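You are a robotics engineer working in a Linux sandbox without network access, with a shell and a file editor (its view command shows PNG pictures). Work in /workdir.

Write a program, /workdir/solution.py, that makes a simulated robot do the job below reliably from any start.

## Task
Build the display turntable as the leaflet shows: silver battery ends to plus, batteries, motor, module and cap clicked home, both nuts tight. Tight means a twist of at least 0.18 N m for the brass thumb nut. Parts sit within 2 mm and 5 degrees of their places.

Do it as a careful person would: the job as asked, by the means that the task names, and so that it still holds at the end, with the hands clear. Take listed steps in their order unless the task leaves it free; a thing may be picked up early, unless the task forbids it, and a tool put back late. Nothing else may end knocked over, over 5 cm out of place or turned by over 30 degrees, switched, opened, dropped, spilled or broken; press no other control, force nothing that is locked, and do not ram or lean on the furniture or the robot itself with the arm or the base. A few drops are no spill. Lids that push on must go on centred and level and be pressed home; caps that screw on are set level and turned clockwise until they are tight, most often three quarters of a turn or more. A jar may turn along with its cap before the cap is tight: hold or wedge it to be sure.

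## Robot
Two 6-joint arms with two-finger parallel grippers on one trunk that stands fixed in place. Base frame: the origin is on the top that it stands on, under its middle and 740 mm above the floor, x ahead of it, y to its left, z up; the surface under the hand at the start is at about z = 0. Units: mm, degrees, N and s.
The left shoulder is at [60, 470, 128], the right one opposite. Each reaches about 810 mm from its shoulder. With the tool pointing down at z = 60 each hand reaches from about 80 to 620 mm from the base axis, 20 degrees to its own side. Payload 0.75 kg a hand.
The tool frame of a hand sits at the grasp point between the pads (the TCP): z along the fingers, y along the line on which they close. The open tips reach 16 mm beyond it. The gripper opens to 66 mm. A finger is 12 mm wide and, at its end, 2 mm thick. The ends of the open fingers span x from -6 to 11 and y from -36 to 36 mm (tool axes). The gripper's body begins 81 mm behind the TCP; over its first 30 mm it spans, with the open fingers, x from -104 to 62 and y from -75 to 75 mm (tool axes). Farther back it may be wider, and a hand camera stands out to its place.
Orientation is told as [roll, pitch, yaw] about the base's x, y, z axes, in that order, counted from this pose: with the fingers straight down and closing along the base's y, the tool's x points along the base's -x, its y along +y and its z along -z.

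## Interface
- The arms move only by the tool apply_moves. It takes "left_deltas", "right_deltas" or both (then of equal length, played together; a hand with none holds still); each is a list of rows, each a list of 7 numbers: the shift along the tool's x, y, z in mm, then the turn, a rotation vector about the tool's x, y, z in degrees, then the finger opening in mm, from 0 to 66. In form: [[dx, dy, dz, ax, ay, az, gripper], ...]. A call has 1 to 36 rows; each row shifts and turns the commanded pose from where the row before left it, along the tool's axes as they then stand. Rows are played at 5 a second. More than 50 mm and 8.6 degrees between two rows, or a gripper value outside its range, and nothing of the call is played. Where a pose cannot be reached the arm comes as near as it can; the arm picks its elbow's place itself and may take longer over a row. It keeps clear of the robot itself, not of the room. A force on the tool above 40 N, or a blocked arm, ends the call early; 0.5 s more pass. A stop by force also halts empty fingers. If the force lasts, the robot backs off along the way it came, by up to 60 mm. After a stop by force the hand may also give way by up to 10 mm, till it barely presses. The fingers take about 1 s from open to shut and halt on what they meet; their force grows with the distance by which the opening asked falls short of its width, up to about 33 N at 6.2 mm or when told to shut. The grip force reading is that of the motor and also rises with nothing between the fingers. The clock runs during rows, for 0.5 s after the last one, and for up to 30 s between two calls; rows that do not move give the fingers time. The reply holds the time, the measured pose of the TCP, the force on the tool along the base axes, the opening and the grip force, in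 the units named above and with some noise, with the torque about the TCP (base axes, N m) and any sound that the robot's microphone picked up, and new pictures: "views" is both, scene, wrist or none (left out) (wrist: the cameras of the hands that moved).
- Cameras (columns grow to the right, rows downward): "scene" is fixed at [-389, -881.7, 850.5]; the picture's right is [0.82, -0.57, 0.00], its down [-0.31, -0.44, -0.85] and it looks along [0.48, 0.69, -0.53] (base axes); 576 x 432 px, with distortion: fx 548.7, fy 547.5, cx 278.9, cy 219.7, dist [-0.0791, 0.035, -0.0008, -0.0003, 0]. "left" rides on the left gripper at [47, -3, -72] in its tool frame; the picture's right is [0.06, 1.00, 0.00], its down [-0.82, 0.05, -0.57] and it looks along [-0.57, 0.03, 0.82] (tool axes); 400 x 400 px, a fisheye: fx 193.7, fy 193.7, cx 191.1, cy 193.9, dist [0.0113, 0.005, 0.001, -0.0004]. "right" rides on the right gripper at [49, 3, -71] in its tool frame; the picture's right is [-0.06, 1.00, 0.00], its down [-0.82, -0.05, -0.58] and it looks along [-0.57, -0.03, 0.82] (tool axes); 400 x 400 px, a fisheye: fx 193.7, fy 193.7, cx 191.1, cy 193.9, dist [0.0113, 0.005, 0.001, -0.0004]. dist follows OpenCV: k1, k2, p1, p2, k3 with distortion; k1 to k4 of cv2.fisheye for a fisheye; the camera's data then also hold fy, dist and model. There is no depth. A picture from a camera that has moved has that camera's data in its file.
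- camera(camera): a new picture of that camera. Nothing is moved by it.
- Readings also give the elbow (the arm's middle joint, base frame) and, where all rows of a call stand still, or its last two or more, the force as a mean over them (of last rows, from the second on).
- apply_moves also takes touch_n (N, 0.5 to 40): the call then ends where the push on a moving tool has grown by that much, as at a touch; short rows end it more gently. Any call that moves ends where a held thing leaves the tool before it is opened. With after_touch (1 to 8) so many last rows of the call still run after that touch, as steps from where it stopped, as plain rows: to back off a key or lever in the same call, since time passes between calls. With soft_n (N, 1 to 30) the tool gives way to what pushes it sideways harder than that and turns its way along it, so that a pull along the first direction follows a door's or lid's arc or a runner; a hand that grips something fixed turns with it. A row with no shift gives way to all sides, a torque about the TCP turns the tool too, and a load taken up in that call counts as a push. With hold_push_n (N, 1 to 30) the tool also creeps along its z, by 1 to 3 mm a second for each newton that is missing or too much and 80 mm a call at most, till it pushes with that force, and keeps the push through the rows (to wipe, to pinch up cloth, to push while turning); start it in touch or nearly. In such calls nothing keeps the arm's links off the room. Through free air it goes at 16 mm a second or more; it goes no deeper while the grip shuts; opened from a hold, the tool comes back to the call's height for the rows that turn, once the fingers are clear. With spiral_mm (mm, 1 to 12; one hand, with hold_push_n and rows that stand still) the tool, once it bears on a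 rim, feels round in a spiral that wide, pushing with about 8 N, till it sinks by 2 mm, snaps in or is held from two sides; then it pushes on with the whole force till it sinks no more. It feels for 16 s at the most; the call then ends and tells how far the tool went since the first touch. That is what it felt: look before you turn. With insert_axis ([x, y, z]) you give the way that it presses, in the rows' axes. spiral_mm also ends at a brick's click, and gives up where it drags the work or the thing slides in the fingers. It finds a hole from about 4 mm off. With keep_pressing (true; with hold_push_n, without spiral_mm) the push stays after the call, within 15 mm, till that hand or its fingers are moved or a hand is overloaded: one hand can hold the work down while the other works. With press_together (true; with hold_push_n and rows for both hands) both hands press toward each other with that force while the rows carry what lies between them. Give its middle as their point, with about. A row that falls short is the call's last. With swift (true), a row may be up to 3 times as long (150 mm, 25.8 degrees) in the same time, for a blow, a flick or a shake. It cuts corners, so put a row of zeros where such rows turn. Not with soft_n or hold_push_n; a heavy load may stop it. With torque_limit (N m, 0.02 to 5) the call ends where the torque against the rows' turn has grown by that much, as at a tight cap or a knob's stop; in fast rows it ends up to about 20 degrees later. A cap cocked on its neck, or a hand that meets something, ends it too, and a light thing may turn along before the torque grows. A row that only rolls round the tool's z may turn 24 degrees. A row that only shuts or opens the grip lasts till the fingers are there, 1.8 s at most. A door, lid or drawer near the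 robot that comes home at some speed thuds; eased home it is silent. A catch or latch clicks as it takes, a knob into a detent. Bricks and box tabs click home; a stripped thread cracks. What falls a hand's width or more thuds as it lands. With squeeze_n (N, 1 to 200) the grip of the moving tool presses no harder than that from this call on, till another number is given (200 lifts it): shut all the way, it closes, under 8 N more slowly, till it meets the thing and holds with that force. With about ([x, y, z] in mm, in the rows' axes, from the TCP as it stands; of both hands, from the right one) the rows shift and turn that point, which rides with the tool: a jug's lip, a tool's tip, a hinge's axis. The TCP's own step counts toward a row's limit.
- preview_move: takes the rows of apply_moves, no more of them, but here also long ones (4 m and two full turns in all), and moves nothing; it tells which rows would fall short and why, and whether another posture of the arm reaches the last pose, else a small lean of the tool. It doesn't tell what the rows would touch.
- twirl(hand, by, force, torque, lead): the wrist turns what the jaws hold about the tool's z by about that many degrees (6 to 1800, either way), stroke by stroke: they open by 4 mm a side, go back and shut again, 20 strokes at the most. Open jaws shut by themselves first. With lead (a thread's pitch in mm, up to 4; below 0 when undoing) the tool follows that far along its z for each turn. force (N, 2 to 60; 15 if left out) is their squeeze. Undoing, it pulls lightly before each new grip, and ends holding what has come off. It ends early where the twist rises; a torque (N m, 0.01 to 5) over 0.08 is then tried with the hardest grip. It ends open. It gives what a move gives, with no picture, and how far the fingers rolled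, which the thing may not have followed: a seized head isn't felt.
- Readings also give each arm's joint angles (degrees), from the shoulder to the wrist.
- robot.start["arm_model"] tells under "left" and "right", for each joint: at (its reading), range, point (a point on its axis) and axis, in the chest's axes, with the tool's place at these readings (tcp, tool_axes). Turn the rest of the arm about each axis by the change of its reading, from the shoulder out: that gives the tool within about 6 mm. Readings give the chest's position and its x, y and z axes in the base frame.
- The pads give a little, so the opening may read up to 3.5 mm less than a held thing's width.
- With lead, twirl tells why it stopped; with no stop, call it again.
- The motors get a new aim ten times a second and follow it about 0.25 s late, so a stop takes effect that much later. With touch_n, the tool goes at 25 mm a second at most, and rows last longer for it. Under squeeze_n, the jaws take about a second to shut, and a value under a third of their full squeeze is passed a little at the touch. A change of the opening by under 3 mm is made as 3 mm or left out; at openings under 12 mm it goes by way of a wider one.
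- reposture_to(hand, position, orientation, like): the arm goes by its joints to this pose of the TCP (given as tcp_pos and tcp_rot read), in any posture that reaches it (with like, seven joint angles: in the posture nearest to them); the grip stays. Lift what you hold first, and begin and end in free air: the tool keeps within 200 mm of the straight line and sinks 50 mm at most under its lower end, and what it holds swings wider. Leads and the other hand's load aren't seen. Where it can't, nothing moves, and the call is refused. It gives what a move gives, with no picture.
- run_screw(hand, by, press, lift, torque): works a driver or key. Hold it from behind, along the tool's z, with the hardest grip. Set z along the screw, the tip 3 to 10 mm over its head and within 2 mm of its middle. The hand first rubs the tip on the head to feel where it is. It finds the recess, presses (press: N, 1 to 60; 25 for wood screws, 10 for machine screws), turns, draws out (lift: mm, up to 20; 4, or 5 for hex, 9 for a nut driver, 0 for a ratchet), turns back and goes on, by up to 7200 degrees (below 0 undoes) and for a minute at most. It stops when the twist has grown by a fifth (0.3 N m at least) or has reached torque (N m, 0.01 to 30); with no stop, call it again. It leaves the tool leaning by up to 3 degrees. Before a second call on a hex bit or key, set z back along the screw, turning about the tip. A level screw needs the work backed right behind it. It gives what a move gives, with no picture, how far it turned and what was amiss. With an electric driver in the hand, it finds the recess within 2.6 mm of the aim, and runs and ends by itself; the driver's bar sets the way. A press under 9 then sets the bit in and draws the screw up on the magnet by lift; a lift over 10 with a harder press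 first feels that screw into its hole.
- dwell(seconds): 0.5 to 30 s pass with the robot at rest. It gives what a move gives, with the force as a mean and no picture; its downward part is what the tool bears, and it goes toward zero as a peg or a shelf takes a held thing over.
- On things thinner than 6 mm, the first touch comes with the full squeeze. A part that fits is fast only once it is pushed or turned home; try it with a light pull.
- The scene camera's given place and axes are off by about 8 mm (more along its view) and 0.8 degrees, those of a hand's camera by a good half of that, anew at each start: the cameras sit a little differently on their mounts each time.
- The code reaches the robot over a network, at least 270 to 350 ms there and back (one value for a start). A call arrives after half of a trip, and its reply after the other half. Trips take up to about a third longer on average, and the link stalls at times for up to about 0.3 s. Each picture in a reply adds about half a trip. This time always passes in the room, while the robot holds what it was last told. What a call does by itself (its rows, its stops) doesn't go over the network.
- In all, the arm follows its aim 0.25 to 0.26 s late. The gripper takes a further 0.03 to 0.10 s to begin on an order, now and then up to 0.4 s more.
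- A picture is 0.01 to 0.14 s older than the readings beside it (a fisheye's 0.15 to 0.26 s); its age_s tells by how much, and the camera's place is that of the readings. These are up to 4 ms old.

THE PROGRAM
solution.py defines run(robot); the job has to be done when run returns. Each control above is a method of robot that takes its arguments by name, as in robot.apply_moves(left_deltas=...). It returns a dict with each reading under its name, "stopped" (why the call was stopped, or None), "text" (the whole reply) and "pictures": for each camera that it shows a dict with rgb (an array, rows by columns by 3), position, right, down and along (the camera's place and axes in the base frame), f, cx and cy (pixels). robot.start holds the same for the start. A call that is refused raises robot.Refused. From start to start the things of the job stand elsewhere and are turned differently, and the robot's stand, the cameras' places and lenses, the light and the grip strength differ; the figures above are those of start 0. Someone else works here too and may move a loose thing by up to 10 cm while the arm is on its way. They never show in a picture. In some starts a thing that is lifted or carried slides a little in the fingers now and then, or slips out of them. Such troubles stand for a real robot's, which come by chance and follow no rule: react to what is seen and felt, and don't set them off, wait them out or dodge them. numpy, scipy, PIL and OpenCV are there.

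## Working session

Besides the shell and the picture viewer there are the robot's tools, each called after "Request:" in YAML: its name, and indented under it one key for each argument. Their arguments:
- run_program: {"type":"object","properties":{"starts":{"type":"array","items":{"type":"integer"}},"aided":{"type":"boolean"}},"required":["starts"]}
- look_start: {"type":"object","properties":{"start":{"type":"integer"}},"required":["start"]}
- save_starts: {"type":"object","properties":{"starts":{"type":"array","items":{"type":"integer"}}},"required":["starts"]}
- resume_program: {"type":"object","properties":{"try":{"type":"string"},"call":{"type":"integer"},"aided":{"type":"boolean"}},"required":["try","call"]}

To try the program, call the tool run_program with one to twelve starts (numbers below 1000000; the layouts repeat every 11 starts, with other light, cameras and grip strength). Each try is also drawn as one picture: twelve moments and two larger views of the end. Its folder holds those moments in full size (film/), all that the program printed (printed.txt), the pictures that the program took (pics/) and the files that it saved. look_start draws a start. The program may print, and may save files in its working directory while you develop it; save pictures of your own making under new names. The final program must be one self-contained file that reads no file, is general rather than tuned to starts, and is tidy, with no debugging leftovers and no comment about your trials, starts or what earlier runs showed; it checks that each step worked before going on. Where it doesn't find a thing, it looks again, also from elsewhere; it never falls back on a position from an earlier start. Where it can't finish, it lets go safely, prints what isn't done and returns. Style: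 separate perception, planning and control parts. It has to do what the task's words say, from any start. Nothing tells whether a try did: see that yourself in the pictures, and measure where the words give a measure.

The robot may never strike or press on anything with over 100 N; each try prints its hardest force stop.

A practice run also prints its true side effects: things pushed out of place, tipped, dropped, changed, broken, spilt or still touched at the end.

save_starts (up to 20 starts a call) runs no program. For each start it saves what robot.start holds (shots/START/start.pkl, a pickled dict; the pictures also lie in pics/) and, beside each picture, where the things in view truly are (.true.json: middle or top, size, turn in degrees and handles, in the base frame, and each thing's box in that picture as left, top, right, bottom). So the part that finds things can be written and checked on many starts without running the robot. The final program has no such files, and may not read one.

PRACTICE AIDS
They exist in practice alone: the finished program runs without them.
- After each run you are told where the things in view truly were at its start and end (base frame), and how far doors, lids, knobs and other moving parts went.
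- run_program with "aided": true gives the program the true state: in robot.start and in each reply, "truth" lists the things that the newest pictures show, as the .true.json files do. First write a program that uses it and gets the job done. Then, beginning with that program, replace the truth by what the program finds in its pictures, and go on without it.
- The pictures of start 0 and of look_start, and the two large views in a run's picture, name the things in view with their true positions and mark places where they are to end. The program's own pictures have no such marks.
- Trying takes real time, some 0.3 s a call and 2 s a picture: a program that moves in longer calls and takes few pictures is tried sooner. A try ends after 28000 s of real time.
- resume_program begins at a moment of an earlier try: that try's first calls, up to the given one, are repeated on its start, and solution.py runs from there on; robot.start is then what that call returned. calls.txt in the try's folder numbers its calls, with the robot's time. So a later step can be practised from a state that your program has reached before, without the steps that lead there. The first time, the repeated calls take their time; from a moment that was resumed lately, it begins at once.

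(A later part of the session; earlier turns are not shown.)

```bash
cd /workdir && cat src/30_perception.py src/35_finding.py
```

```text
# =====================================================================================
# Perception
# =====================================================================================

# Hues as log(red / green) + i log(blue / green), counted from the mat's; with the least
# share of its full hue at which a paint is taken for itself.
GREY, WOOD = 0.09 - 0.09j, 0.29 - 0.42j
HUES = {"green": (-0.43 - 0.44j, 0.25), "teal": (-0.7 - 0.04j, 0.22), "blue": (-0.29 + 0.44j, 0.3),
        "red": (1.0 - 0.18j, 0.3), "yellow": (0.3 - 1.1j, 0.55)}


def camera_pose(shot):
    axes = np.array([shot["right"], shot["down"], shot["along"]], float).T
    return pose(Rotation.from_matrix(axes).as_matrix(), shot["position"])


class Picture:
    """A picture of a hand's fisheye camera, with where the hand was."""

    def __init__(self, shot, joints, opening, calibration):
        self.rgb = np.asarray(shot["rgb"])
        self.focal = np.array([shot["f"], shot.get("fy", shot["f"])])
        self.middle = np.array([shot["cx"], shot["cy"]])
        self.bend = np.r_[np.asarray(shot["dist"], float)[3::-1], 1.0]
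        self.joints, self.fingers, self._slopes = joints, Fingers(opening), {}
        self.calibration = calibration
        self.locate(calibration)

    def locate(self, calibration):
        self.hand = calibration.hand(self.joints)
        self.camera = self.hand @ calibration.mount
        self.eye = self.camera[:3, 3]

    def from_hand(self):
        """The same picture in the hand's own frame."""
        view = copy.copy(self)
        view.hand, view.camera = np.eye(4), inverse(self.hand) @ self.camera
        view.eye = view.camera[:3, 3]
        return view

    def pixels(self, points):
        """Pixels of points that are given in the camera's frame."""
        radius = np.hypot(points[..., 0], points[..., 1])
        angle = np.arctan2(radius, points[..., 2])
        scale = angle * np.polyval(self.bend, angle ** 2) / np.maximum(radius, 1e-9)
        return self.middle + self.focal * points[..., :2] * scale[..., None]

    def project(self, points):
        return self.pixels(carry(inverse(self.camera), points))

    def rays(self, pixels):
        flat = (np.asarray(pixels, float) - self.middle) / self.focal
        bent = angle = np.linalg.norm(flat, axis=-1, keepdims=True)
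        for _ in range(5):
            angle = bent / np.polyval(self.bend, angle ** 2)
        rays = np.concatenate([unit(flat) * np.sin(angle), np.cos(angle)], -1)
        return rays @ self.camera[:3, :3].T

    def at_height(self, pixels, height):
        rays = self.rays(pixels)
        return self.eye + rays * (height - self.eye[2]) / np.minimum(rays[..., 2:], -1e-3)

    def in_frame(self, pixels):
        size = np.array(self.rgb.shape[1::-1])
        inside = ((pixels > 3) & (pixels < size - 4)).all(-1) & (pixels[..., 1] < 0.85 * size[1])
        return inside & (np.linalg.norm(pixels - self.middle, axis=-1) < 200)

    @cached_property
    def clear(self):
        """One where the picture shows the scene, and not the fingers or the lens's rim."""
        grid = np.stack(np.meshgrid(np.arange(1, 400, 4), np.arange(1, 400, 4)), -1) + 0.5
        far = self.eye + 500 * self.rays(grid.reshape(-1, 2))
        back = inverse(self.hand)
        hidden = self.fingers.hides(carry(back, self.eye), carry(back, far), 4.0)
        clear = self.in_frame(grid) & ~hidden.reshape(grid.shape[:2])
        return cv2.resize(np.uint8(clear), self.rgb.shape[1::-1], interpolation=cv2.INTER_NEAREST)

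    def plan(self, centre, size, height, scale):
        """A grid on a level plane, with rows along x, and its pixels."""
        axes = [centre[k] + (np.arange(int(size[k] / scale)) + 0.5) * scale - size[k] / 2
                for k in range(2)]
        points = np.stack([*np.meshgrid(*axes, indexing="ij"),
                           np.full((len(axes[0]), len(axes[1])), float(height))], -1)
        return points, np.float32(self.project(points))

    def paint(self, name, pixels):
        """How much these pixels, given in rows, look like a paint: from 0 to 1."""
        rgb = cv2.remap(self.rgb, np.float32(pixels), None, cv2.INTER_LINEAR).astype(np.float32)
        tone = np.log(rgb + 4) - np.float32(self.calibration.mat_tone)
        hue = (tone[..., 0] - tone[..., 1]) + 1j * (tone[..., 2] - tone[..., 1])
        if name in HUES:
            full, least = HUES[name]
            share = (hue - GREY) / (full - GREY) * (1 + 0.5 * ramp(np.median(rgb, -1), 215, 245))
            return ramp(share.real, least, least + 0.15) * ramp(abs(np.angle(share)), 0.52, 0.32)
        share = hue / WOOD
        grey = ramp(share.real, 0.07, 0.18) * ramp(share.real, 0.8, 0.5) * ramp(abs(share.imag), 0.3, 0.18)
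        if name == "black":
            return grey * ramp(tone.mean(-1), 0.0, -0.3) * ramp(share.imag, -0.03, 0.05)
        return np.maximum(grey * ramp(tone.mean(-1), -1.0, -0.65), ramp(rgb.min(-1), 215, 240))

    def shows(self, pixels):
        return cv2.remap(self.clear, np.float32(pixels), None, cv2.INTER_NEAREST) > 0

    def slopes(self, blur):
        """Gradients of the linear light, and the gain that turns them into grey levels."""
        if blur not in self._slopes:
            light = cv2.GaussianBlur((self.rgb.astype(np.float32) / 255) ** 2.2, (0, 0), blur)
            level = cv2.GaussianBlur(light, (0, 0), 1.0).mean(2) + 0.005
            self._slopes[blur] = (cv2.Scharr(light, -1, 1, 0) / 32, cv2.Scharr(light, -1, 0, 1) / 32,
                                  255 / 2.2 * level ** (1 / 2.2 - 1) * np.hypot(1, blur - 0.5))
        return self._slopes[blur]

    def edges_near(self, pixels, normals, reach, blur):
        """For each pixel, how far along its normal an edge lies, and how sure that is."""
        steps = np.arange(-int(5 * max(reach, 1)), int(5 * max(reach, 1)) + 1) * 0.5
        line = np.float32(pixels[:, None] + steps[:, None] * normals[:, None])
        dx, dy, gain = (cv2.remap(layer, line, None, cv2.INTER_CUBIC) for layer in self.slopes(blur))
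        nx, ny = np.float32(normals[:, None, :1]), np.float32(normals[:, None, 1:])
        across = np.linalg.norm(dx * nx + dy * ny, axis=2)
        along = np.linalg.norm(dy * nx - dx * ny, axis=2)
        before, here, after = across[:, :-2], across[:, 1:-1], across[:, 2:]
        peak = (here > before) & (here >= after)
        place = steps[1:-1] + peak * 0.25 * (before - after) / np.minimum(
            before - 2 * here + after, -1e-9)
        strength = np.maximum(((across - 1.5 * along) * gain)[:, 1:-1] - 2, 0)
        weight = peak * strength / (strength + 6) * np.exp(-0.5 * (place / reach) ** 2)
        total = weight.sum(1)
        return (weight * place).sum(1) / (total + 1e-9), total / (total + 0.2)


@dataclass
class Fit:
    """A shape's pose as found in pictures."""
    pose: np.ndarray
    score: float
    information: np.ndarray
    points: int


def visible_contour(shape, frame, picture, hiders):
    """The edge points of a shape at that pose which the picture can show."""
    contour = shape.contour(carry(inverse(frame), picture.eye))
    points = carry(frame, contour[0])
    seen = picture.in_frame(picture.project(points))
    if not isinstance(shape, Fingers):
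        for hider, place in [(picture.fingers, picture.hand), *hiders]:
            back = inverse(place)
            seen[seen] = ~hider.hides(carry(back, picture.eye), carry(back, points[seen]), 1.2)
    return [column[seen] for column in contour]


def edge_equations(contour, frame, picture, reach, grain=0.0):
    """Offsets of the picture's edges from the contour, their weights and their Jacobian.

    Its columns are the pose's six-vector, and a swelling of the outline by light and shade.
    """
    points, tangents, outward = contour[:3]
    to_camera = inverse(picture.camera) @ frame
    local = carry(to_camera, points)
    pixels = picture.pixels(local)
    slopes = np.stack([picture.pixels(local + 0.1 * axis) - pixels
                       for axis in to_camera[:3, :3].T], -1) * 10
    along = unit(np.einsum("nij,nj->ni", slopes, tangents))
    normals = np.c_[-along[:, 1], along[:, 0]]
    blur = max(0.5, round(2 * grain * picture.focal[0] / length(local.mean(0))) / 2)
    offsets, weights = picture.edges_near(pixels, normals, reach, blur)
    pull = np.einsum("ni,nij->nj", normals, slopes)
    swell = np.linalg.norm(pull, axis=1) * np.sign((pull * outward).sum(1))
    return offsets, weights, np.c_[pull, np.cross(points, pull) * RAD, swell]


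def fit_shape(shape, guess, pictures, spread, reaches=(3, 2, 1.4, 1, 0.8), hiders=(), start=None,
              pivot=None):
    """Moves a shape from a guess onto the edges in the pictures.

    `spread` is how far the guess may be off, along and about its own axes or those of a pivot.
    """
    frame = guess if start is None else start
    offset = np.eye(4) if pivot is None else inverse(pivot) @ guess
    to_pivot = np.kron(np.eye(2), offset[:3, :3])
    to_pivot[:3, 3:] = np.cross(offset[:3, 3], offset[:3, :3].T).T * RAD
    prior = to_pivot.T / np.square(spread, dtype=float) @ to_pivot
    information, found = np.zeros((6, 6)), np.zeros(0)
    for reach in reaches:
        contours = [(visible_contour(shape, frame, p, hiders), p) for p in pictures]
        contours = [(contour, p) for contour, p in contours if len(contour[0]) > 5]
        if not contours:
            return Fit(frame, 0.0, np.zeros((6, 6)), 0)
        for _ in range(2):
            offsets, found, jacobian = map(np.concatenate, zip(
                *(edge_equations(contour, frame, p, reach, shape.grain) for contour, p in contours)))
            weighted = jacobian.T * found / max(reach, 1) ** 2
            normal = weighted @ jacobian
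            weighted = weighted[:6] - np.outer(normal[6, :6], weighted[6]) / (normal[6, 6] + shape.swell ** -2)
            information = weighted @ jacobian[:, :6]
            back = np.kron(np.eye(2), frame[:3, :3].T @ guess[:3, :3])
            step = np.linalg.solve(information + back @ prior @ back.T,
                                   weighted @ offsets - back @ prior @ gap(guess, frame))
            frame = frame @ nudge(step)
    return Fit(frame, float(found.mean()), information, len(found))


def chassis_guesses(picture):
    """Rough poses of the chassis: a dark deck in a pale surround, with a teal socket."""
    scale = 2.5
    points, pixels = picture.plan((350, 20), (560, 760), DECK, scale)
    rgb, clear = cv2.remap(picture.rgb, pixels, None, cv2.INTER_LINEAR), picture.shows(pixels)
    if clear.sum() < 2000:
        return []
    tone = np.log(rgb.astype(np.float32) + 8)
    bright = tone.mean(2)
    dark = np.clip((np.percentile(bright[clear], 70) - 0.22 - bright) / 0.15, -1, 1) * clear
    teal = tone[..., 1] - tone[..., 0]
    teal = cv2.GaussianBlur(np.clip((teal - cv2.medianBlur(np.uint8(np.clip(
        teal * 100 + 128, 0, 255)), 15) / np.float32(100) + 1.28) / 0.15, 0, 1) * clear, (0, 0), 3)
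    grid = np.stack(np.meshgrid(*[(np.arange(121) - 60) * scale] * 2, indexing="ij"), -1)
    guesses = []
    for yaw in range(0, 360, 8):
        local = grid @ turn(Z * yaw)[:2, :2]
        beyond = (abs(local) - (75, 95)).max(-1)
        deck = np.float32((beyond < 0) & (beyond > -35)) - ((beyond > 0) & (beyond < 25))
        socket = np.float32((abs(local - (53, 19.5)) < (12, 18)).all(-1))
        score = (cv2.filter2D(np.float32(dark), -1, deck / abs(deck).sum())
                 + 2 * cv2.filter2D(np.float32(teal), -1, socket / socket.sum()))
        best = np.unravel_index(score.argmax(), score.shape)
        guesses.append((score[best], shift(*points[best][:2], 0) @ spin(yaw)))
    return [guess for _, guess in sorted(guesses, key=lambda item: -item[0])[:4]]


def search_chassis(picture, guesses):
    """The best fit of the chassis from rough guesses, or None."""
    fits = []
    for guess in guesses:
        for step in ((0, 0), (8, 0), (-8, 0), (0, 8), (0, -8)):
            fits.append(fit_shape(CHASSIS, guess @ shift(*step, 0), [picture], (30, 30, 10, 4, 4, 8),
                                  (7, 5, 4, 3, 2, 1.4, 1, 0.8)))
            if fits[-1].score > 0.62 and fits[-1].points > 250:
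                return fits[-1]
    best = max(fits, key=lambda fit: fit.score * (fit.points > 250), default=None)
    return best if best and best.score > 0.5 and best.points > 250 else None


def commonest_tone(tones):
    hues = tones - tones.mean(1, keepdims=True)
    usual = np.median(hues, 0)
    for spread in (0.1, 0.05, 0.03, 0.03):
        weights = np.exp(-0.5 * np.square((hues - usual) / spread).sum(1)) + 1e-12
        usual = weights @ hues / weights.sum()
    return weights @ tones / weights.sum()


class Calibration:
    """What an arm's readings are off by, learnt from pictures of the chassis and the fingers.

    The unknowns are the six joints' zeros, the camera's seat, and the chassis's x, y and yaw.
    """

    SPREAD = np.array([0.01, 1.0, 1.0, 3, 3, 3, 4, 4, 4, 0.4, 0.4, 0.4, 1e3, 1e3, 1e2])

    def __init__(self, chain, mount):
        self.chain, self.given_mount = chain, mount
        self.chassis_views, self.finger_views, self.mat_samples = [], [], []
        self.mat_tone = None
        self.adopt(np.zeros(15))

    def adopt(self, values):
        self.values = values
        self.zeros = values[:6]
        self.mount = self.given_mount @ nudge(values[6:12])
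        self.chassis = shift(values[12], values[13], 0) @ spin(values[14])

    def hand(self, joints):
        return self.chain.forward(joints + self.zeros)

    @staticmethod
    def _whitener(fit, noise):
        """Weights for a fit's six-vector, given noise that the picture knows nothing of."""
        cover = np.linalg.inv(fit.information + 1e-6 * np.eye(6)) + np.diag(np.square(noise))
        return np.linalg.cholesky(np.linalg.inv(cover)).T

    def add_chassis(self, picture, fit):
        if not self.chassis_views:
            self.adopt(np.r_[self.values[:12], fit.pose[:2, 3], heading(fit.pose[:3, 0])])
        self.chassis_views.append((picture.joints, inverse(picture.camera) @ fit.pose,
                                   self._whitener(fit, [0.2] * 3 + [0.06] * 3)))
        grid = itertools.product(np.linspace(-140, 140, 29), np.linspace(-300, 300, 61), [BOARD_TOP])
        around = [point for point in grid if abs(point[0]) > 90 or abs(point[1]) > 110]
        pixels = np.float32(picture.project(carry(fit.pose, around))[None])
        colours = cv2.remap(picture.rgb, pixels, None, cv2.INTER_LINEAR)[picture.shows(pixels)]
        self.mat_samples.append(np.log(colours + 4.0))
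        self.mat_tone = commonest_tone(np.vstack(self.mat_samples))

    def add_fingers(self, picture, fit):
        self.finger_views.append((inverse(picture.camera) @ fit.pose,
                                  self._whitener(fit, [0.3] * 3 + [0.3] * 3)))

    def solve(self):
        def residuals(values):
            self.adopt(values)
            parts = [values / self.SPREAD]
            for joints, seen, weights in self.chassis_views:
                parts.append(weights @ gap(self.hand(joints) @ self.mount @ seen, self.chassis))
            for seen, weights in self.finger_views:
                parts.append(weights @ gap(self.mount @ seen, np.eye(4)))
            return np.concatenate(parts)

        values = self.values
        for round_ in range(4):
            errors = residuals(values)
            slopes = np.stack([residuals(values + 1e-3 * way) - errors
                               for way in np.eye(len(values))], 1) / 1e-3
            weights = np.ones(len(errors))
            for _ in range(4 if round_ else 1):
                step = -np.linalg.solve(slopes.T * weights @ slopes, slopes.T * weights @ errors)
                weights[len(values):] = 1 / (1 + ((errors + slopes @ step)[len(values):] / 3) ** 2)
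            values = values + step
        self.adopt(values)


def find_fingers(picture):
    """Where the fingers truly are before the camera, or None."""
    starts = [picture.hand @ shift(x, y, 0) for x in (0, 4, -4) for y in (0, 4, -4)]
    fits = [fit_shape(picture.fingers, picture.hand, [picture], (5, 5, 5, 0.5, 0.5, 0.5),
                      (6, 4, 3, 2, 1.4, 1), start=start) for start in starts]
    best = max(fits, key=lambda fit: fit.score)
    return best if best.score > 0.5 else None
# Large parts first, since they explain what would pass for small ones; look-alikes together.
SEARCH_ORDER = [(PLATTER,), (RED,), (BLUE,), (PLATE,), (WHITE,), (BATTERY,), (MODULE,),
                (YELLOW, NUT, MOTOR), (CAP, BALL)]
CLOSE_RANGE = 115.0


@dataclass
class Blob:
    """A patch of paint in a picture."""
    picture: Picture
    point: np.ndarray
    strength: float

    def at_height(self, height):
        eye = self.picture.eye
        return eye + (self.point - eye) * (height - eye[2]) / (self.point[2] - eye[2])

    def shows_any(self, things):
        """Whether the line of sight to the blob meets one of these things."""
        line = self.at_height(np.arange(-4.0, self.picture.eye[2], 2)[:, None])
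        return any(shape.distance(carry(inverse(frame), line)).min() < 3 for shape, frame in things)


def find_blobs(picture, kind, height=16.0):
    """Patches of the paint and the size that a kind of part has."""
    above = picture.eye[2] - height
    scale = max(above / 170, kind.patch / 9)
    points, pixels = picture.plan(picture.eye, [2.6 * above] * 2, height, scale)
    paint = picture.paint(kind.paint, pixels) * picture.shows(pixels)
    radius = kind.patch / scale
    inner = cv2.GaussianBlur(np.float32(paint), (0, 0), 0.5 * radius)
    around = [cv2.warpAffine(inner, np.c_[np.eye(2), 1.8 * radius * way[:2]], inner.shape[::-1])
              for way in circle(8)]
    strength = inner - np.max([a + b for a, b in zip(around[:4], around[4:])], 0) / 2
    peaks = (inner == cv2.dilate(inner, np.ones((2 * int(radius) + 1,) * 2))) & (strength > 0.25)
    return [Blob(picture, point, float(value)) for point, value in zip(points[peaks], strength[peaks])]


def likeness(kind, frame, picture, paints=None):
    """How well the picture shows a kind's paints where they would be: up to 1."""
    value = 1.0
    for paint in paints or kind.spots:
        pixels = picture.project(carry(frame, kind.spots[paint]))[None]
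        shown = picture.shows(pixels)
        share = picture.paint(paint, pixels)[shown].mean() if shown.any() else 0.25
        value *= 0.4 + 0.6 * min(share / 0.65, 1)
    return value


def doubt(kind, across, along, tilt, yaw):
    """The spread for a fit of a kind of part; turns that do not show get none."""
    return (across, across, along, 0.01 if kind in (BATTERY, BALL) else tilt,
            0.01 if kind is BALL else tilt, 0.01 if kind.symmetry == 24 else yaw)


def rest_poses(workplace, kind, blob, tumbled):
    """Poses in which a part may lie if that blob is its patch, each with how unsure it is.

    A part stands upright, leans on the mat's edge or, if it has tumbled, lies on its side.
    """
    patch = kind.patch_middle
    yaws = [0] if kind.is_round else range(0, 360, 24)

    def resting(rotation, floor):
        lowest = (kind.shape.skin @ rotation[2]).min() if rotation[2, 2] < 1 else 0
        return pose(rotation, blob.at_height(floor - lowest + rotation[2] @ patch) - rotation @ patch)

    local = carry(inverse(workplace.mat), blob.point)[:2]
    beyond = abs(local) - BOARD_SIZE / 2
    floors = [floor for floor, sign in ((BOARD_TOP, 1), (0.0, -1)) if sign * beyond.max() < 14]
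    if tumbled:
        return [(resting(turn(Z * yaw) @ turn(Y * 90), floor), (4, 4, 4, 10, 1, 0.01))
                for floor in floors for yaw in range(0, 360, 30)]
    poses = [(resting(turn(Z * yaw), floor), doubt(kind, 4, 1.5, 0.3, 12))
             for floor in floors for yaw in yaws]
    for axis in (0, 1):
        if -10 < beyond[axis] < kind.radius + 10 and beyond[1 - axis] < kind.radius and kind is not BALL:
            hinge = np.cross(Z, workplace.mat[:3, axis] * np.sign(local[axis]))
            steepest = min(np.arcsin(min(BOARD_TOP / (0.85 * kind.radius), 1)) / RAD, 52)
            for tilt in np.arange(steepest, 0.4 * steepest, -13):
                poses += [(resting(turn(hinge * tilt) @ turn(Z * yaw), 0.0), doubt(kind, 4, 2, 7, 12))
                          for yaw in yaws]
    return poses


def recognise(workplace, kind, blob, pictures, tumbled=False):
    """The part of that kind whose pose best explains a blob."""
    poses = rest_poses(workplace, kind, blob, tumbled)
    looks = [likeness(kind, guess, blob.picture) for guess, _ in poses]
    pixel = length(blob.point - blob.picture.eye) / blob.picture.focal[0]
    reaches = np.clip(np.array([4, 3, 2, 1.4, 1, 0.8]) * np.clip(kind.patch / 12 / pixel, 0.4, 1.6), 0.8, 7)
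    parts = []
    for (guess, spread), look in zip(poses, looks):
        if look > max(looks) - 0.25 or kind.is_round:
            fit = fit_shape(kind.shape, guess, pictures, spread, reaches)
            score = fit.score * max(likeness(kind, fit.pose, picture) for picture in pictures)
            score *= ramp(blob.strength, -0.1, 0.55) * (1 if tilt_of(guess) < 1 else 0.93)
            parts.append(Part(kind, fit.pose, score))
    return max(parts, key=lambda part: part.score)


def sight(workplace, kind, pictures, known, spot):
    """Parts of one kind that pictures seem to show, apart from the known things."""
    blobs = [blob for picture in pictures for blob in find_blobs(picture, kind)
             if workplace.could_lie_at(blob.point)
             and (spot is None or length((blob.point - spot)[:2]) < CLOSE_RANGE)]
    blobs.sort(key=lambda blob: -blob.strength / length(blob.point - blob.picture.eye))
    tried, parts = [], []
    for blob in blobs:
        again = sum(length(blob.point - point) < kind.patch + 6 for point in tried)
        if again < 2 and len(tried) < (20 if kind is BALL else 10) and not blob.shows_any(known):
            tried.append(blob.point)
            views = [blob.picture] if spot is None else pictures
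            parts.append(recognise(workplace, kind, blob, views))
            if parts[-1].score < 0.6 and kind is CAP:
                parts.append(recognise(workplace, kind, blob, views, tumbled=True))
    return [part for part in parts if part.score > 0.35]


def take_stock(workplace, pictures, kinds, spot=None):
    """The loose parts of these kinds that pictures show.

    Pictures that one arm took of one spot are used together; else each is judged by itself.
    """
    found, unjudged = [], list(SEARCH_ORDER)
    for group in SEARCH_ORDER:
        unjudged.remove(group)
        if set(group) & set(kinds):
            later = [kind for other in unjudged if set(other) & set(kinds) for kind in other]
            others = [part for part in workplace.loose if part.kind not in (*group, *later)]
            known = workplace.assembly() + workplace.furniture() + [
                (part.kind.shape, part.pose) for part in others + found]
            parts = [part for kind in group if workplace.needed(kind)
                     for part in sight(workplace, kind, pictures, known, spot)]
            for part in sorted(parts, key=lambda part: -part.score):
                if not any(part.overlaps(other) for other in found if other.kind in group):
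                    found.append(part)
    return found


def track(part, picture):
    """Brings a part's pose up to date; tells whether the picture shows it about where it was."""
    fit = fit_shape(part.kind.shape, part.pose, [picture], doubt(part.kind, 2.5, 0.4, 0.6, 5))
    score = fit.score * likeness(part.kind, fit.pose, picture, [part.kind.paint])
    log("  track", gap(part.pose, fit.pose), fit.score, score, fit.points)
    found = score > 0.28 and length(gap(part.pose, fit.pose)[:3]) < 4
    if found:
        part.pose = fit.pose
    return found


def squared_up(kind, held):
    """A part's pose in the hand once the closing jaws have brought it into line."""
    closing = held[1, :3]
    across = unit(closing * (abs(closing) == abs(closing).max() if kind.length else X + Y))
    rotation = held[:3, :3] @ turn_between(across, closing)
    middle = carry(inverse(held), Fingers.PAD) * Z
    return pose(rotation, carry(held, middle) * (X + Z) - rotation @ middle)


def fit_in_hand(kind, held, pictures, spread, starts):
    """The best fit of a part between the jaws, from these shifts (x, z) of a pose in the hand."""
    views, pads = [picture.from_hand() for picture in pictures], shift(*Fingers.PAD)
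    return max((fit_shape(kind.marks or kind.shape, held, views, spread, (2.5, 2, 1.4, 1, 0.8),
                          start=shift(x, 0, z) @ held, pivot=pads) for x, z in starts),
               key=lambda fit: fit.score)


def find_grasp(kind, expected, pictures):
    """How a part sits between the jaws that have just closed on it."""
    swing = 0.1 if kind.marks else 1
    return fit_in_hand(kind, expected, pictures, (1, 0.3, 0.5, swing / 2, swing, swing),
                       [(0, 0), (2, 0), (-2, 0)]).pose


def find_slide(kind, held, pictures):
    """The new pose of a part that has slid along the fingers or swung between them, or None."""
    if kind is BALL:  # it mirrors whatever is near, and its seat is wide
        return None
    firm = fit_in_hand(kind, held, pictures, (0.2, 0.2, 0.3, 0.1, 0.3, 0.3), [(0, 0)])
    slid = fit_in_hand(kind, held, pictures, (0.3, 0.2, 4, 0.1, 0.1 if kind.marks else 8, 0.3),
                       [(0, z) for z in (0, 2.5, 5, 7.5, -3)])
    way = gap(held, slid.pose)
    log("  inhand", way, firm.score, slid.score)
    clearly = slid.score > max(firm.score + 0.14, 0.4) and (length(way[:3]) > 1.5 or length(way[3:]) > 4)
    return slid.pose if clearly else None


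def refit_chassis(workplace, pictures, hiders=()):
    """The chassis's pose in newer pictures, or None if they do not show it about where it was."""
    fit = fit_shape(CHASSIS, workplace.chassis, pictures, (2, 2, 0.3, 0.1, 0.1, 1),
                    hiders=[*workplace.assembly()[1:], *hiders])
    log("  chassis", gap(workplace.chassis, fit.pose), fit.score, fit.points)
    level = shift(*fit.pose[:3, 3]) @ spin(heading(fit.pose[:3, 0]))
    return level if fit.score > 0.4 and fit.points > 100 else None


def find_in_seat(workplace, kind, seat, pictures):
    """The fit of a part that should be in its seat."""
    place = workplace.chassis @ seat
    fit = fit_shape(kind.shape, place, pictures, doubt(kind, 2, 2, 3, 4), hiders=workplace.assembly())
    log("  seated", gap(place, fit.pose), fit.score, max(likeness(kind, fit.pose, p) for p in pictures), fit.points)
    return fit


def find_square(red_gear, pictures):
    """How the square on the red gear's shaft is turned in the gear's frame."""
    fits = [fit_shape(SQUARE_SHAFT, red_gear @ spin(yaw), pictures, (1, 1, 1, 0.3, 0.3, 10), (2, 1.4, 1, 0.8))
            for yaw in range(0, 90, 15)]
    log("  square", [(round(f.score, 2), round(heading(f.pose[:3, 0]) % 90, 1)) for f in fits])
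    return max(fits, key=lambda fit: fit.score).pose
```

```bash
cd /workdir && cat src/40_planning.py src/50_control.py
```

```text
# =====================================================================================
# Planning
# =====================================================================================

PAD = Fingers.PAD
LEANS = (0, 7, -7, 14, -14, 21, -21, 28, -28, 36, -36, 45, -45, 55, -55)
HAND_BODY = np.array([(x, y, -78.0) for x in np.linspace(-104, 66, 11) for y in np.linspace(-75, 75, 9)]
                     + [(x, y, z) for x in (-104, 80) for y in (-75, 0, 75) for z in (-115, -170)]
                     + [(x, y, -62.0) for x in (35, 50, 65) for y in (-18, 0, 18)])
RELAY_COST = 5.0


@lru_cache
def hand_points(opening):
    """Points on the hand, and the room that each needs."""
    points = np.vstack([Fingers(opening).surface(), HAND_BODY])
    return points, np.clip(1.0 + 0.07 * (Fingers.TIP_Z - points[:, 2]), 1.0, 8.0)


def hand_clearance(workplace, hand, opening, but=None):
    points, room = hand_points(round(opening))
    return float((workplace.distance(carry(hand, points), but) - room).min())


def widest_opening(workplace, hand, kind, margins, but=None):
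    """A part's width with the first of these margins that leaves the fingers clear."""
    openings = [min(kind.width + margin, 66) for margin in margins]
    return next((opening for opening in openings if hand_clearance(workplace, hand, opening, but) > 2.5),
                openings[-1])


def elbow_room(workplace, arm, joints):
    return workplace.from_wall(arm.chain.elbow_corners(joints)).min() - 14


def posture(workplace, arm, hand):
    """The joint angles for a pose, or None if it is out of reach or the elbow has no room."""
    joints = arm.solve(hand)
    return joints if joints is not None and elbow_room(workplace, arm, joints) > 0 else None


def outward(arm, point):
    return unit((point - arm.chain.shoulder) * (X + Y))


def roll_of(arm, hand):
    """How far a hand is turned from the arm's own direction."""
    return wrap(heading(np.cross(hand[:3, 1], Z)) - heading(outward(arm, hand[:3, 3])))


def aimed(arm, point, offset, roll, lean=(0, 0, 0)):
    """The pose of a hand that points down, rolled and leant, with a point at that offset from it."""
    rotation = turn(lean) @ turn(Z * (heading(outward(arm, point)) + roll)) @ POINTING_DOWN
    return pose(rotation, point - rotation @ offset)


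def rest_pose(arm):
    return pose(POINTING_DOWN, arm.chain.shoulder + (280, -30 * np.sign(arm.chain.shoulder[1]), 92))


def viewpoint(workplace, arm, point, offset, roll, lean=(0, 0, 0)):
    """A clear pose that is as near as can be to the aimed one, or None."""
    changes = itertools.product((0, 8, -8, 16, -16, 24, -24, 32, 40), (0, 30, -30), (0, 25, 50))
    for tip, swing, back in sorted(changes, key=lambda c: abs(c[0]) + 0.5 * abs(c[1]) + 0.6 * c[2]):
        hand = aimed(arm, point, offset + back * Z, roll + swing, lean + tip * np.cross(outward(arm, point), Z))
        if (arm.chain.stretch(hand) < 0.97 and hand_clearance(workplace, hand, 66) > 10
                and posture(workplace, arm, hand) is not None and not arm.meets_own_body(hand)):
            return hand
    return None


def survey_points(workplace, stagger):
    """Points of the bench to look at, in rows across the mat."""
    points = []
    for row, y in enumerate(np.arange(-400, 560, 180) + 90 * stagger):
        xs = np.array([-170, -10, 140]) + 45 * stagger
        points += [carry(workplace.mat, (x, y, BOARD_TOP)) for x in xs[::(-1) ** row]
                   if abs(y) > 130 or x < -80]
    return points


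def grip_of(kind, yaw, lean):
    """The hand's pose in a part's frame."""
    height = kind.tips + 7 * abs(np.sin(lean * RAD)) + (Fingers.TIP_Z - PAD[2]) * np.cos(lean * RAD)
    return spin(yaw) @ shift(0, 0, height) @ pitch(lean) @ pose(POINTING_DOWN) @ shift(*-PAD)


def strain(arm, hand):
    """A quick measure of how awkward a pose is for an arm."""
    stretch = arm.chain.stretch(moved(hand, 20 * Z))
    if stretch > 0.988:
        return np.inf
    roll = roll_of(arm, hand)
    return ((max(stretch - 0.89, 0) / 0.05) ** 2 + (angle_between(hand[:3, 2], -Z) / 16) ** 2
            + (roll / 150) ** 2 + (max(abs(roll) - 140, 0) / 15) ** 2)


def crowding(workplace, arm, hand, opening, but=None, slack=0.0):
    """A measure of how near the hand comes to other things; infinite if it cannot be there."""
    raised = moved(hand, 15 * Z)
    clearance = hand_clearance(workplace, hand, opening, but)
    if (clearance < -slack or posture(workplace, arm, raised) is None or arm.solve(hand) is None
            or any(arm.meets_own_body(moved(hand, up * Z)) for up in (0, 22, 45))):
        return np.inf
    above = hand_clearance(workplace, raised, opening, but)
    mishaps = sum(abs(gap(hand, other)).max() < 12 for other in workplace.mishaps)
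    return 3 * max(1 - clearance / 2, 0) ** 2 + 6 * max(1 - above / 10, 0) ** 2 + 2 * mishaps


def easiest(workplace, arm, hands, opening, but=None, slack=0.0):
    """The cost of the best of these poses of the hand, and that pose or None."""
    best = np.inf, None
    for cost, hand in sorted(((strain(arm, hand), hand) for hand in hands), key=lambda item: item[0]):
        if cost >= best[0]:
            break
        cost += crowding(workplace, arm, hand, opening, but, slack)
        if cost < best[0]:
            best = cost, hand
    return best


def turns_of(target, symmetry):
    return [target @ spin(k * 360 / symmetry) for k in range(symmetry)]


@dataclass
class Carry:
    """A way to take a part somewhere: to its seat or, for another grip, to a stopover."""
    cost: float = np.inf
    grip: np.ndarray = None
    stopover: np.ndarray = None


def plan_carry(workplace, arm, part, target, symmetry, bound=np.inf, but=None):
    """The grip with which an arm best takes a part to a target pose or a symmetric one."""
    kind, best, but = part.kind, Carry(bound), but or part
    yaws = np.arange(kind.grip_turns) * 360 / kind.grip_turns
    options = []
    for lean in LEANS:
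        for first in yaws[yaws < 360 / symmetry]:
            grips = [grip_of(kind, yaw, lean) for yaw in yaws[(yaws - first) % (360 / symmetry) == 0]]
            ends = ([part.pose @ grip for grip in grips],
                    [turned @ grips[0] for turned in turns_of(target, symmetry)])
            least = sum(min(strain(arm, hand) for hand in hands) for hands in ends)
            options.append((least + (lean / 20) ** 2, lean, ends))
    for least, lean, (takes, puts) in sorted(options, key=lambda option: option[0]):
        if least >= best.cost:
            break
        taking, hand = easiest(workplace, arm, takes, kind.width + 9, but)
        if taking < best.cost:
            cost = taking + easiest(workplace, arm, puts, kind.width + 6, but)[0] + (lean / 20) ** 2
            if cost < best.cost:
                best = Carry(cost, inverse(part.pose) @ hand)
    return best if best.grip is not None else Carry()


def free_spots(workplace, part, arms):
    """Level places before the robot with room for a part; those that suit these arms come first."""
    radius, spots = max(part.kind.radius, 16), []
    disc = np.vstack([share * radius * circle(16) for share in (0.3, 0.65, 1)])
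    for x, y in itertools.product(np.arange(115, 480, 12), np.arange(-120, 121, 15)):
        floors = workplace.floor((x, y, 0) + (radius + 6) * circle(16))
        spot = np.array([x, y, floors[0]])
        cost = sum(strain(arm, aimed(arm, spot, 20 * Z, 0)) for arm in arms)
        if np.ptp(floors) == 0 and cost < np.inf and workplace.could_lie_at(spot + radius * X):
            room = workplace.room(spot + disc + 6 * Z, part).min()
            if room > 7:
                spots.append((cost + 3 * (1 - room / 40) ** 2 + (max(170 - x, 0) / 60) ** 2, spot))
    chosen = []
    for _, spot in sorted(spots, key=lambda item: item[0]):
        if all(length(spot - other) > 30 for other in chosen):
            chosen.append(spot)
    return [shift(*spot) for spot in chosen]


def plan_delivery(workplace, arm, arms, part, target):
    """How an arm best starts a part on its way to a target, straight or by way of a stopover."""
    symmetry = part.kind.symmetry
    best = plan_carry(workplace, arm, part, target, symmetry)
    for second in arms:
        for spot in free_spots(workplace, part, {arm, second})[:3] if best.cost > RELAY_COST + 1 else ():
            bound = best.cost - RELAY_COST
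            last = plan_carry(workplace, second, Part(part.kind, spot), target, symmetry, bound, part)
            if last.cost < bound:
                first = plan_carry(workplace, arm, part, spot, 24, bound - last.cost)
                if first.cost < np.inf:
                    best = Carry(first.cost + last.cost + RELAY_COST, first.grip, spot)
    return best


def within_reach(workplace, arm, hand):
    """That pose, or else the nearest one toward or away from the shoulder that the arm can take."""
    away = outward(arm, hand[:3, 3])
    for _ in range(60):
        if arm.chain.stretch(hand) > 0.985:
            hand = moved(hand, -4 * away)
        elif arm.chain.stretch(hand) < 0.75 and posture(workplace, arm, hand) is None:
            hand = moved(hand, 8 * away)
        else:
            break
    return hand


def loaded_clearance(workplace, arm, hand, opening):
    """How clear of everything a hand and what it holds would be at that pose."""
    if arm.load is None:
        return hand_clearance(workplace, hand, opening)
    skin = carry(hand @ arm.held, arm.load.shape.skin)
    return min(hand_clearance(workplace, hand, arm.width), workplace.distance(skin).min())


def plan_travel(workplace, arm, goal, opening):
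    """Joint angles along the lowest way to a pose that keeps the hand and its load clear."""
    start = arm.hand
    needed = min(loaded_clearance(workplace, arm, end, opening) for end in (start, goal)) - 1
    best = -np.inf, None
    low, high = sorted((start[2, 3], goal[2, 3]))
    for height in [low, *(high + np.arange(0, 180, 20))]:
        stops = [within_reach(workplace, arm, moved(end, (height - end[2, 3]) * Z))
                 for end in (start, goal) if height > end[2, 3] + 3] + [goal]
        way = arm.route(stops)
        if way is None:
            continue
        margin = np.inf
        for joints in way:
            hand = arm.calibration.hand(joints)
            aside = min(length((hand - end)[:2, 3]) + length(gap(hand, end)[3:]) for end in (start, goal))
            margin = min(margin, elbow_room(workplace, arm, joints) + 4,
                         loaded_clearance(workplace, arm, hand, opening) - min(needed + 0.5 * aside, 22))
        if margin >= 0:
            return way
        best = max(best, (margin, way), key=lambda item: item[0])
    log("  tight travel", best[0])
    if best[0] < -12:
        raise Trouble(f"the {arm.side} arm finds no clear way to {goal[:3, 3].round()}")
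    return best[1]
# =====================================================================================
# Control
# =====================================================================================

class Arm:
    """One arm with its hand. Poses are true ones, as far as the calibration knows them.

    The joints are springs with friction: each stays put while the motor's aim is within a dead
    band. A turn of the aim also shakes the wrist a little, so the last of a way is made of shifts.
    """

    STIFFNESS = np.array([43.0, 265.0, 227.0, 10.4, 37.0, 10.4]) * RAD  # N m per degree
    BORNE = 5.5  # N: an upward force that is more than the joints' friction

    def __init__(self, robot, side):
        self.robot, self.side = robot, side
        self.chain = Chain(robot.start, side)
        self.heard = ""
        self._take(robot.start)
        self._forget_aim()
        self.load = None               # the kind of part in the hand
        self.grasp = self.held = None  # its pose there: as it was gripped, and as last seen
        self.opening = float(np.clip(self.width, 0, 66))
        mount = inverse(self.chain.forward(self.joints)) @ camera_pose(robot.start["pictures"][side])
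        self.calibration = Calibration(self.chain, mount)

    # ---- state

    @property
    def hand(self):
        return self.calibration.hand(self.joints)

    def _take(self, reply):
        side = self.side
        rotation = Rotation.from_euler("xyz", reply[side + "_tcp_rot"], degrees=True).as_matrix()
        coarse = np.array(reply[side + "_joint angles"], float)[JOINTS]
        tool = self.chain.base @ pose(rotation @ POINTING_DOWN, reply[side + "_tcp_pos"])
        self.joints = self.chain.refine(tool, coarse)
        self.width = reply[side + "_gripper_width"]
        self.force = np.array(reply.get(side + "_mean force") or reply[side + "_force"], float)
        self.torque = np.array(reply[side + "_torque"], float)
        self.heard += str(reply.get("heard") or "")
        self.reply = reply

    def _forget_aim(self):
        """After a stop the motors' aim is only known to be about where the arm is."""
        self.aim, self.knows_aim = self.chain.holding(self.joints), False

    def miss(self, goal, point):
        """The way from a point of the tool to where it would be at that pose."""
        return carry(goal, point) - carry(self.hand, point)

    def has_lost_load(self):
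        return self.load is not None and self.width < 0.5 * self.load.width

    def picture(self):
        return Picture(self.reply["pictures"][self.side], self.joints, self.width, self.calibration)

    def solve(self, frame, seed=None):
        """The readings at which the hand truly is at that pose, or None if out of reach."""
        joints = self.chain.inverse(frame, None if seed is None else seed + self.calibration.zeros)
        if joints is None:
            return None
        joints = joints - self.calibration.zeros
        low, high = self.chain.limits.T
        return joints if ((joints > low + 3) & (joints < high - 3)).all() else None

    def jacobian(self, point):
        return self.chain.jacobian(self.joints + self.calibration.zeros, point)[0]

    # ---- calls to the robot

    def play(self, aims, opening=None, still=1, look=False):
        """Sends the motors' aim through these joint angles; returns a picture if asked to."""
        self.opening = self.opening if opening is None else float(np.clip(opening, 0, 66))
        steps, here, frame = [], self.aim, self.chain.forward(self.aim)
        for aim in aims:
            whole = gap(frame, self.chain.forward(aim))
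            count = int(max(length(whole[:3]) / 44, length(whole[3:]) / 7.8, abs(aim - here).max() / 7.8)) + 1
            for joints in np.linspace(here, aim, count + 1)[1:]:
                step = gap(frame, self.chain.forward(joints))
                steps.append(np.r_[step[:3].round(1), step[3:].round(2)])  # as the robot rounds them
                frame = frame @ nudge(steps[-1])
            here = aim
        self._send(steps + [np.zeros(6)] * still, self.chain.refine(frame, here), look)
        return self.picture() if look else None

    def roll(self, angle, rate=23.0, still=1, **options):
        """Turns the last joint alone, by at most `rate` degrees a row; clockwise is positive."""
        count = int(abs(angle) / rate) + 1
        stride = round(angle / count, 2)
        aim = self.chain.refine(self.chain.forward(self.aim) @ spin(count * stride),
                                self.aim + count * stride * self.chain.clockwise)
        self._send([np.r_[0, 0, 0, stride * Z]] * count + [np.zeros(6)] * still, aim, **options)

    def _send(self, steps, aim, look=False, **options):
        rows = [[*map(float, step), self.opening] for step in steps]
        for first in range(0, len(rows), 36):
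            views = "wrist" if look and first + 36 >= len(rows) else "none"
            self._take(self.robot.apply_moves(
                **{self.side + "_deltas": rows[first:first + 36]}, views=views, **options))
            if self.reply["stopped"] or "short" in self.reply["text"]:
                self._forget_aim()
                raise Stopped(f"the {self.side} arm stopped: {self.reply['stopped'] or 'out of reach'}")
        self.aim = aim

    def reposture(self, joints):
        """Goes to these joint angles in a way that leaves the motors' aim exactly known."""
        tool = inverse(self.chain.base) @ self.chain.forward(joints)
        angles = Rotation.from_matrix(tool[:3, :3] @ POINTING_DOWN).as_euler("xyz", degrees=True)
        self._take(self.robot.reposture_to(
            hand=self.side, position=tool[:3, 3].tolist(), orientation=angles.tolist(),
            like=np.insert(joints, 2, 0.0).tolist()))
        self.aim, self.knows_aim = np.array(joints), True

    def meets_own_body(self, frame):
        """Asks the robot whether a pose close to the arm's pedestal is barred."""
        inward = (self.chain.shoulder - frame[:3, 3]) * (X + Y)
        joints = self.solve(moved(frame, 4 * unit(inward))) if length(inward) < 235 else None
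        if joints is None:
            return False
        row = [*map(float, gap(self.chain.forward(self.aim), self.chain.forward(joints))), 66.0]
        return "no clear posture" in self.robot.preview_move(**{self.side + "_deltas": [row]})["text"]

    def set_opening(self, opening):
        self.play([], opening, still=2)

    def look(self):
        return self.play([], still=2, look=True)

    # ---- free moves

    def route(self, stops, stride=28.0):
        """Joint angles along a smooth way round the shoulder through these poses, or None."""
        way = [self.joints]
        for stop in stops:
            start, end = way[-1], self.solve(stop)
            if end is None:
                return None
            ends = [self.calibration.hand(q)[:3, 3] - self.chain.shoulder for q in (start, end)]
            polar = np.array([(length(v[:2]), heading(v) * RAD, v[2]) for v in ends])
            count = int(max(length(ends[1] - ends[0]) / stride, abs(end - start)[3:].max() / 6.5)) + 1
            for even in np.arange(1, count + 1) / count:
                share = even - 0.6 * np.sin(2 * np.pi * even) / (2 * np.pi) * (count > 3)
                radius, bearing, height = polar[0] + share * (polar[1] - polar[0])
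                blend = start + share * (end - start)
                position = self.chain.shoulder + (radius * np.cos(bearing), radius * np.sin(bearing), height)
                joints = self.solve(pose(self.calibration.hand(blend)[:3, :3], position), blend)
                way.append(blend if joints is None else joints)
        return way[1:]

    def follow(self, way, opening=None, look=False):
        return self.play([self.chain.holding(joints) for joints in way], opening, 3 if look else 1, look)

    def go(self, goal, opening=None, look=False, stride=28.0):
        way = self.route([goal], stride)
        if way is None:
            raise Trouble(f"the {self.side} arm cannot reach {goal[:3, 3].round()}")
        return self.follow(way, opening, look)

    def rise(self, height, look=False):
        """Lifts the hand straight up, as far as the arm reaches."""
        start, zeros, joints, aims = self.hand, self.calibration.zeros, self.joints, []
        for up in np.linspace(0, height, int(height / 8) + 2)[1:]:
            higher = moved(start, up * Z)
            if self.chain.stretch(higher) > 0.993:
                break
            joints = self.chain.refine(higher, joints + zeros) - zeros
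            aims.append(self.chain.holding(joints, joints - self.joints))
        return self.play(aims, still=3 if look else 1, look=look)

    # ---- fine moves

    def align(self, goal, point):
        """Turns all joints so that the hand, and above all a point of it, comes to a pose close by.

        They are left ready to go on downward.
        """
        twist = turn_of(goal[:3, :3] @ self.hand[:3, :3].T)
        motion = np.linalg.solve(self.jacobian(point), np.r_[self.miss(goal, point), twist])
        sinking = np.linalg.solve(self.jacobian(point), np.r_[-10 * Z, 0, 0, 0]) * (0, 1, 1, 0, 0, 0)
        self.play([self.chain.holding(self.joints + motion, way) for way in (motion, motion, sinking)])

    def glide(self, step, point):
        """Moves a point of the tool by a small step, without a turn of the aim.

        The waist's aim is taken across its dead band for that, or else to the middle of it.
        The straighter the arm is, the less of a step along it is made at once.
        """
        swing, command = self.jacobian(point)[:3, 0], self.chain.forward(self.aim)
        lead = (command - self.chain.forward(self.joints))[:3, 3] @ unit(swing)
        aside, radial = step @ unit(swing), np.cross(unit(swing), Z)
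        most = 12 * (1 - self.chain.stretch(command))
        step = step + radial * (np.clip(step @ radial, -most, most) - step @ radial)
        if abs(aside) < 0.25:
            slack = -lead - aside
        else:
            slack = np.sign(aside) * max(self.chain.WAIST_FRICTION * length(swing) - np.sign(aside) * lead, 0)
        self.play([self.chain.refine(moved(command, step + slack * unit(swing)), self.aim)])

    def descend(self, goal, point, height, steering=0.55, stride=2.5):
        """Lets a point of the tool sink to some height over its place, unless something bears it.

        `steering` is the share of its error to the side that each step makes good.
        Returns the height that it is at.
        """
        miss, lag = self.miss(goal, point), 0.0
        while -miss[2] > height + 0.6 and "snap" not in self.heard:
            down = np.clip(-miss[2] - height, 1.2, stride)
            self.glide(steering * miss * (X + Y) - down * Z, point)
            before, miss = miss, self.miss(goal, point)
            shortfall = 0.4 * down - (miss - before)[2]
            lag = max(lag + shortfall, 0)
            log("     glide", -miss, turn_of(self.hand[:3, :3] @ goal[:3, :3].T), self.force, lag, self.heard)
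            if lag > 3.4 or (shortfall > 0 and self.force[2] > self.BORNE):
                break
        return -miss[2]

    def approach(self, goal, point, start, end):
        """Lines the hand up at one height over a pose, and comes down to another."""
        self.heard = ""
        self.align(moved(goal, start * Z), point)
        return self.descend(goal, point, end)

    def relax(self, opening=None):
        self.play([self.chain.holding(self.joints)], opening, still=1 if opening is None else 2)

    def bear_down(self, force, point):
        """Aims the joints so that a point of the tool pushes straight down and gives way sideways."""
        jacobian = self.jacobian(point)
        lead = jacobian[2] * -force / (1000 * RAD * self.STIFFNESS)
        self.play([self.chain.holding(self.joints, np.linalg.solve(jacobian, np.r_[-Z, 0, 0, 0])) + lead])

    def push(self, goal, point, limit):
        """Pushes down ever harder, till something clicks or it holds against that force."""
        force, stalled, height = 6.0, 0, -self.miss(goal, point)[2]
        while stalled < 2 and height > -4.5 and "snap" not in self.heard:
            self.bear_down(force, point)
            before, height = height, -self.miss(goal, point)[2]
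            log("     push", force, -self.miss(goal, point), self.force, self.heard)
            if before - height < 1.0:
                stalled += force >= limit
                force = min(force + 5, limit)
```

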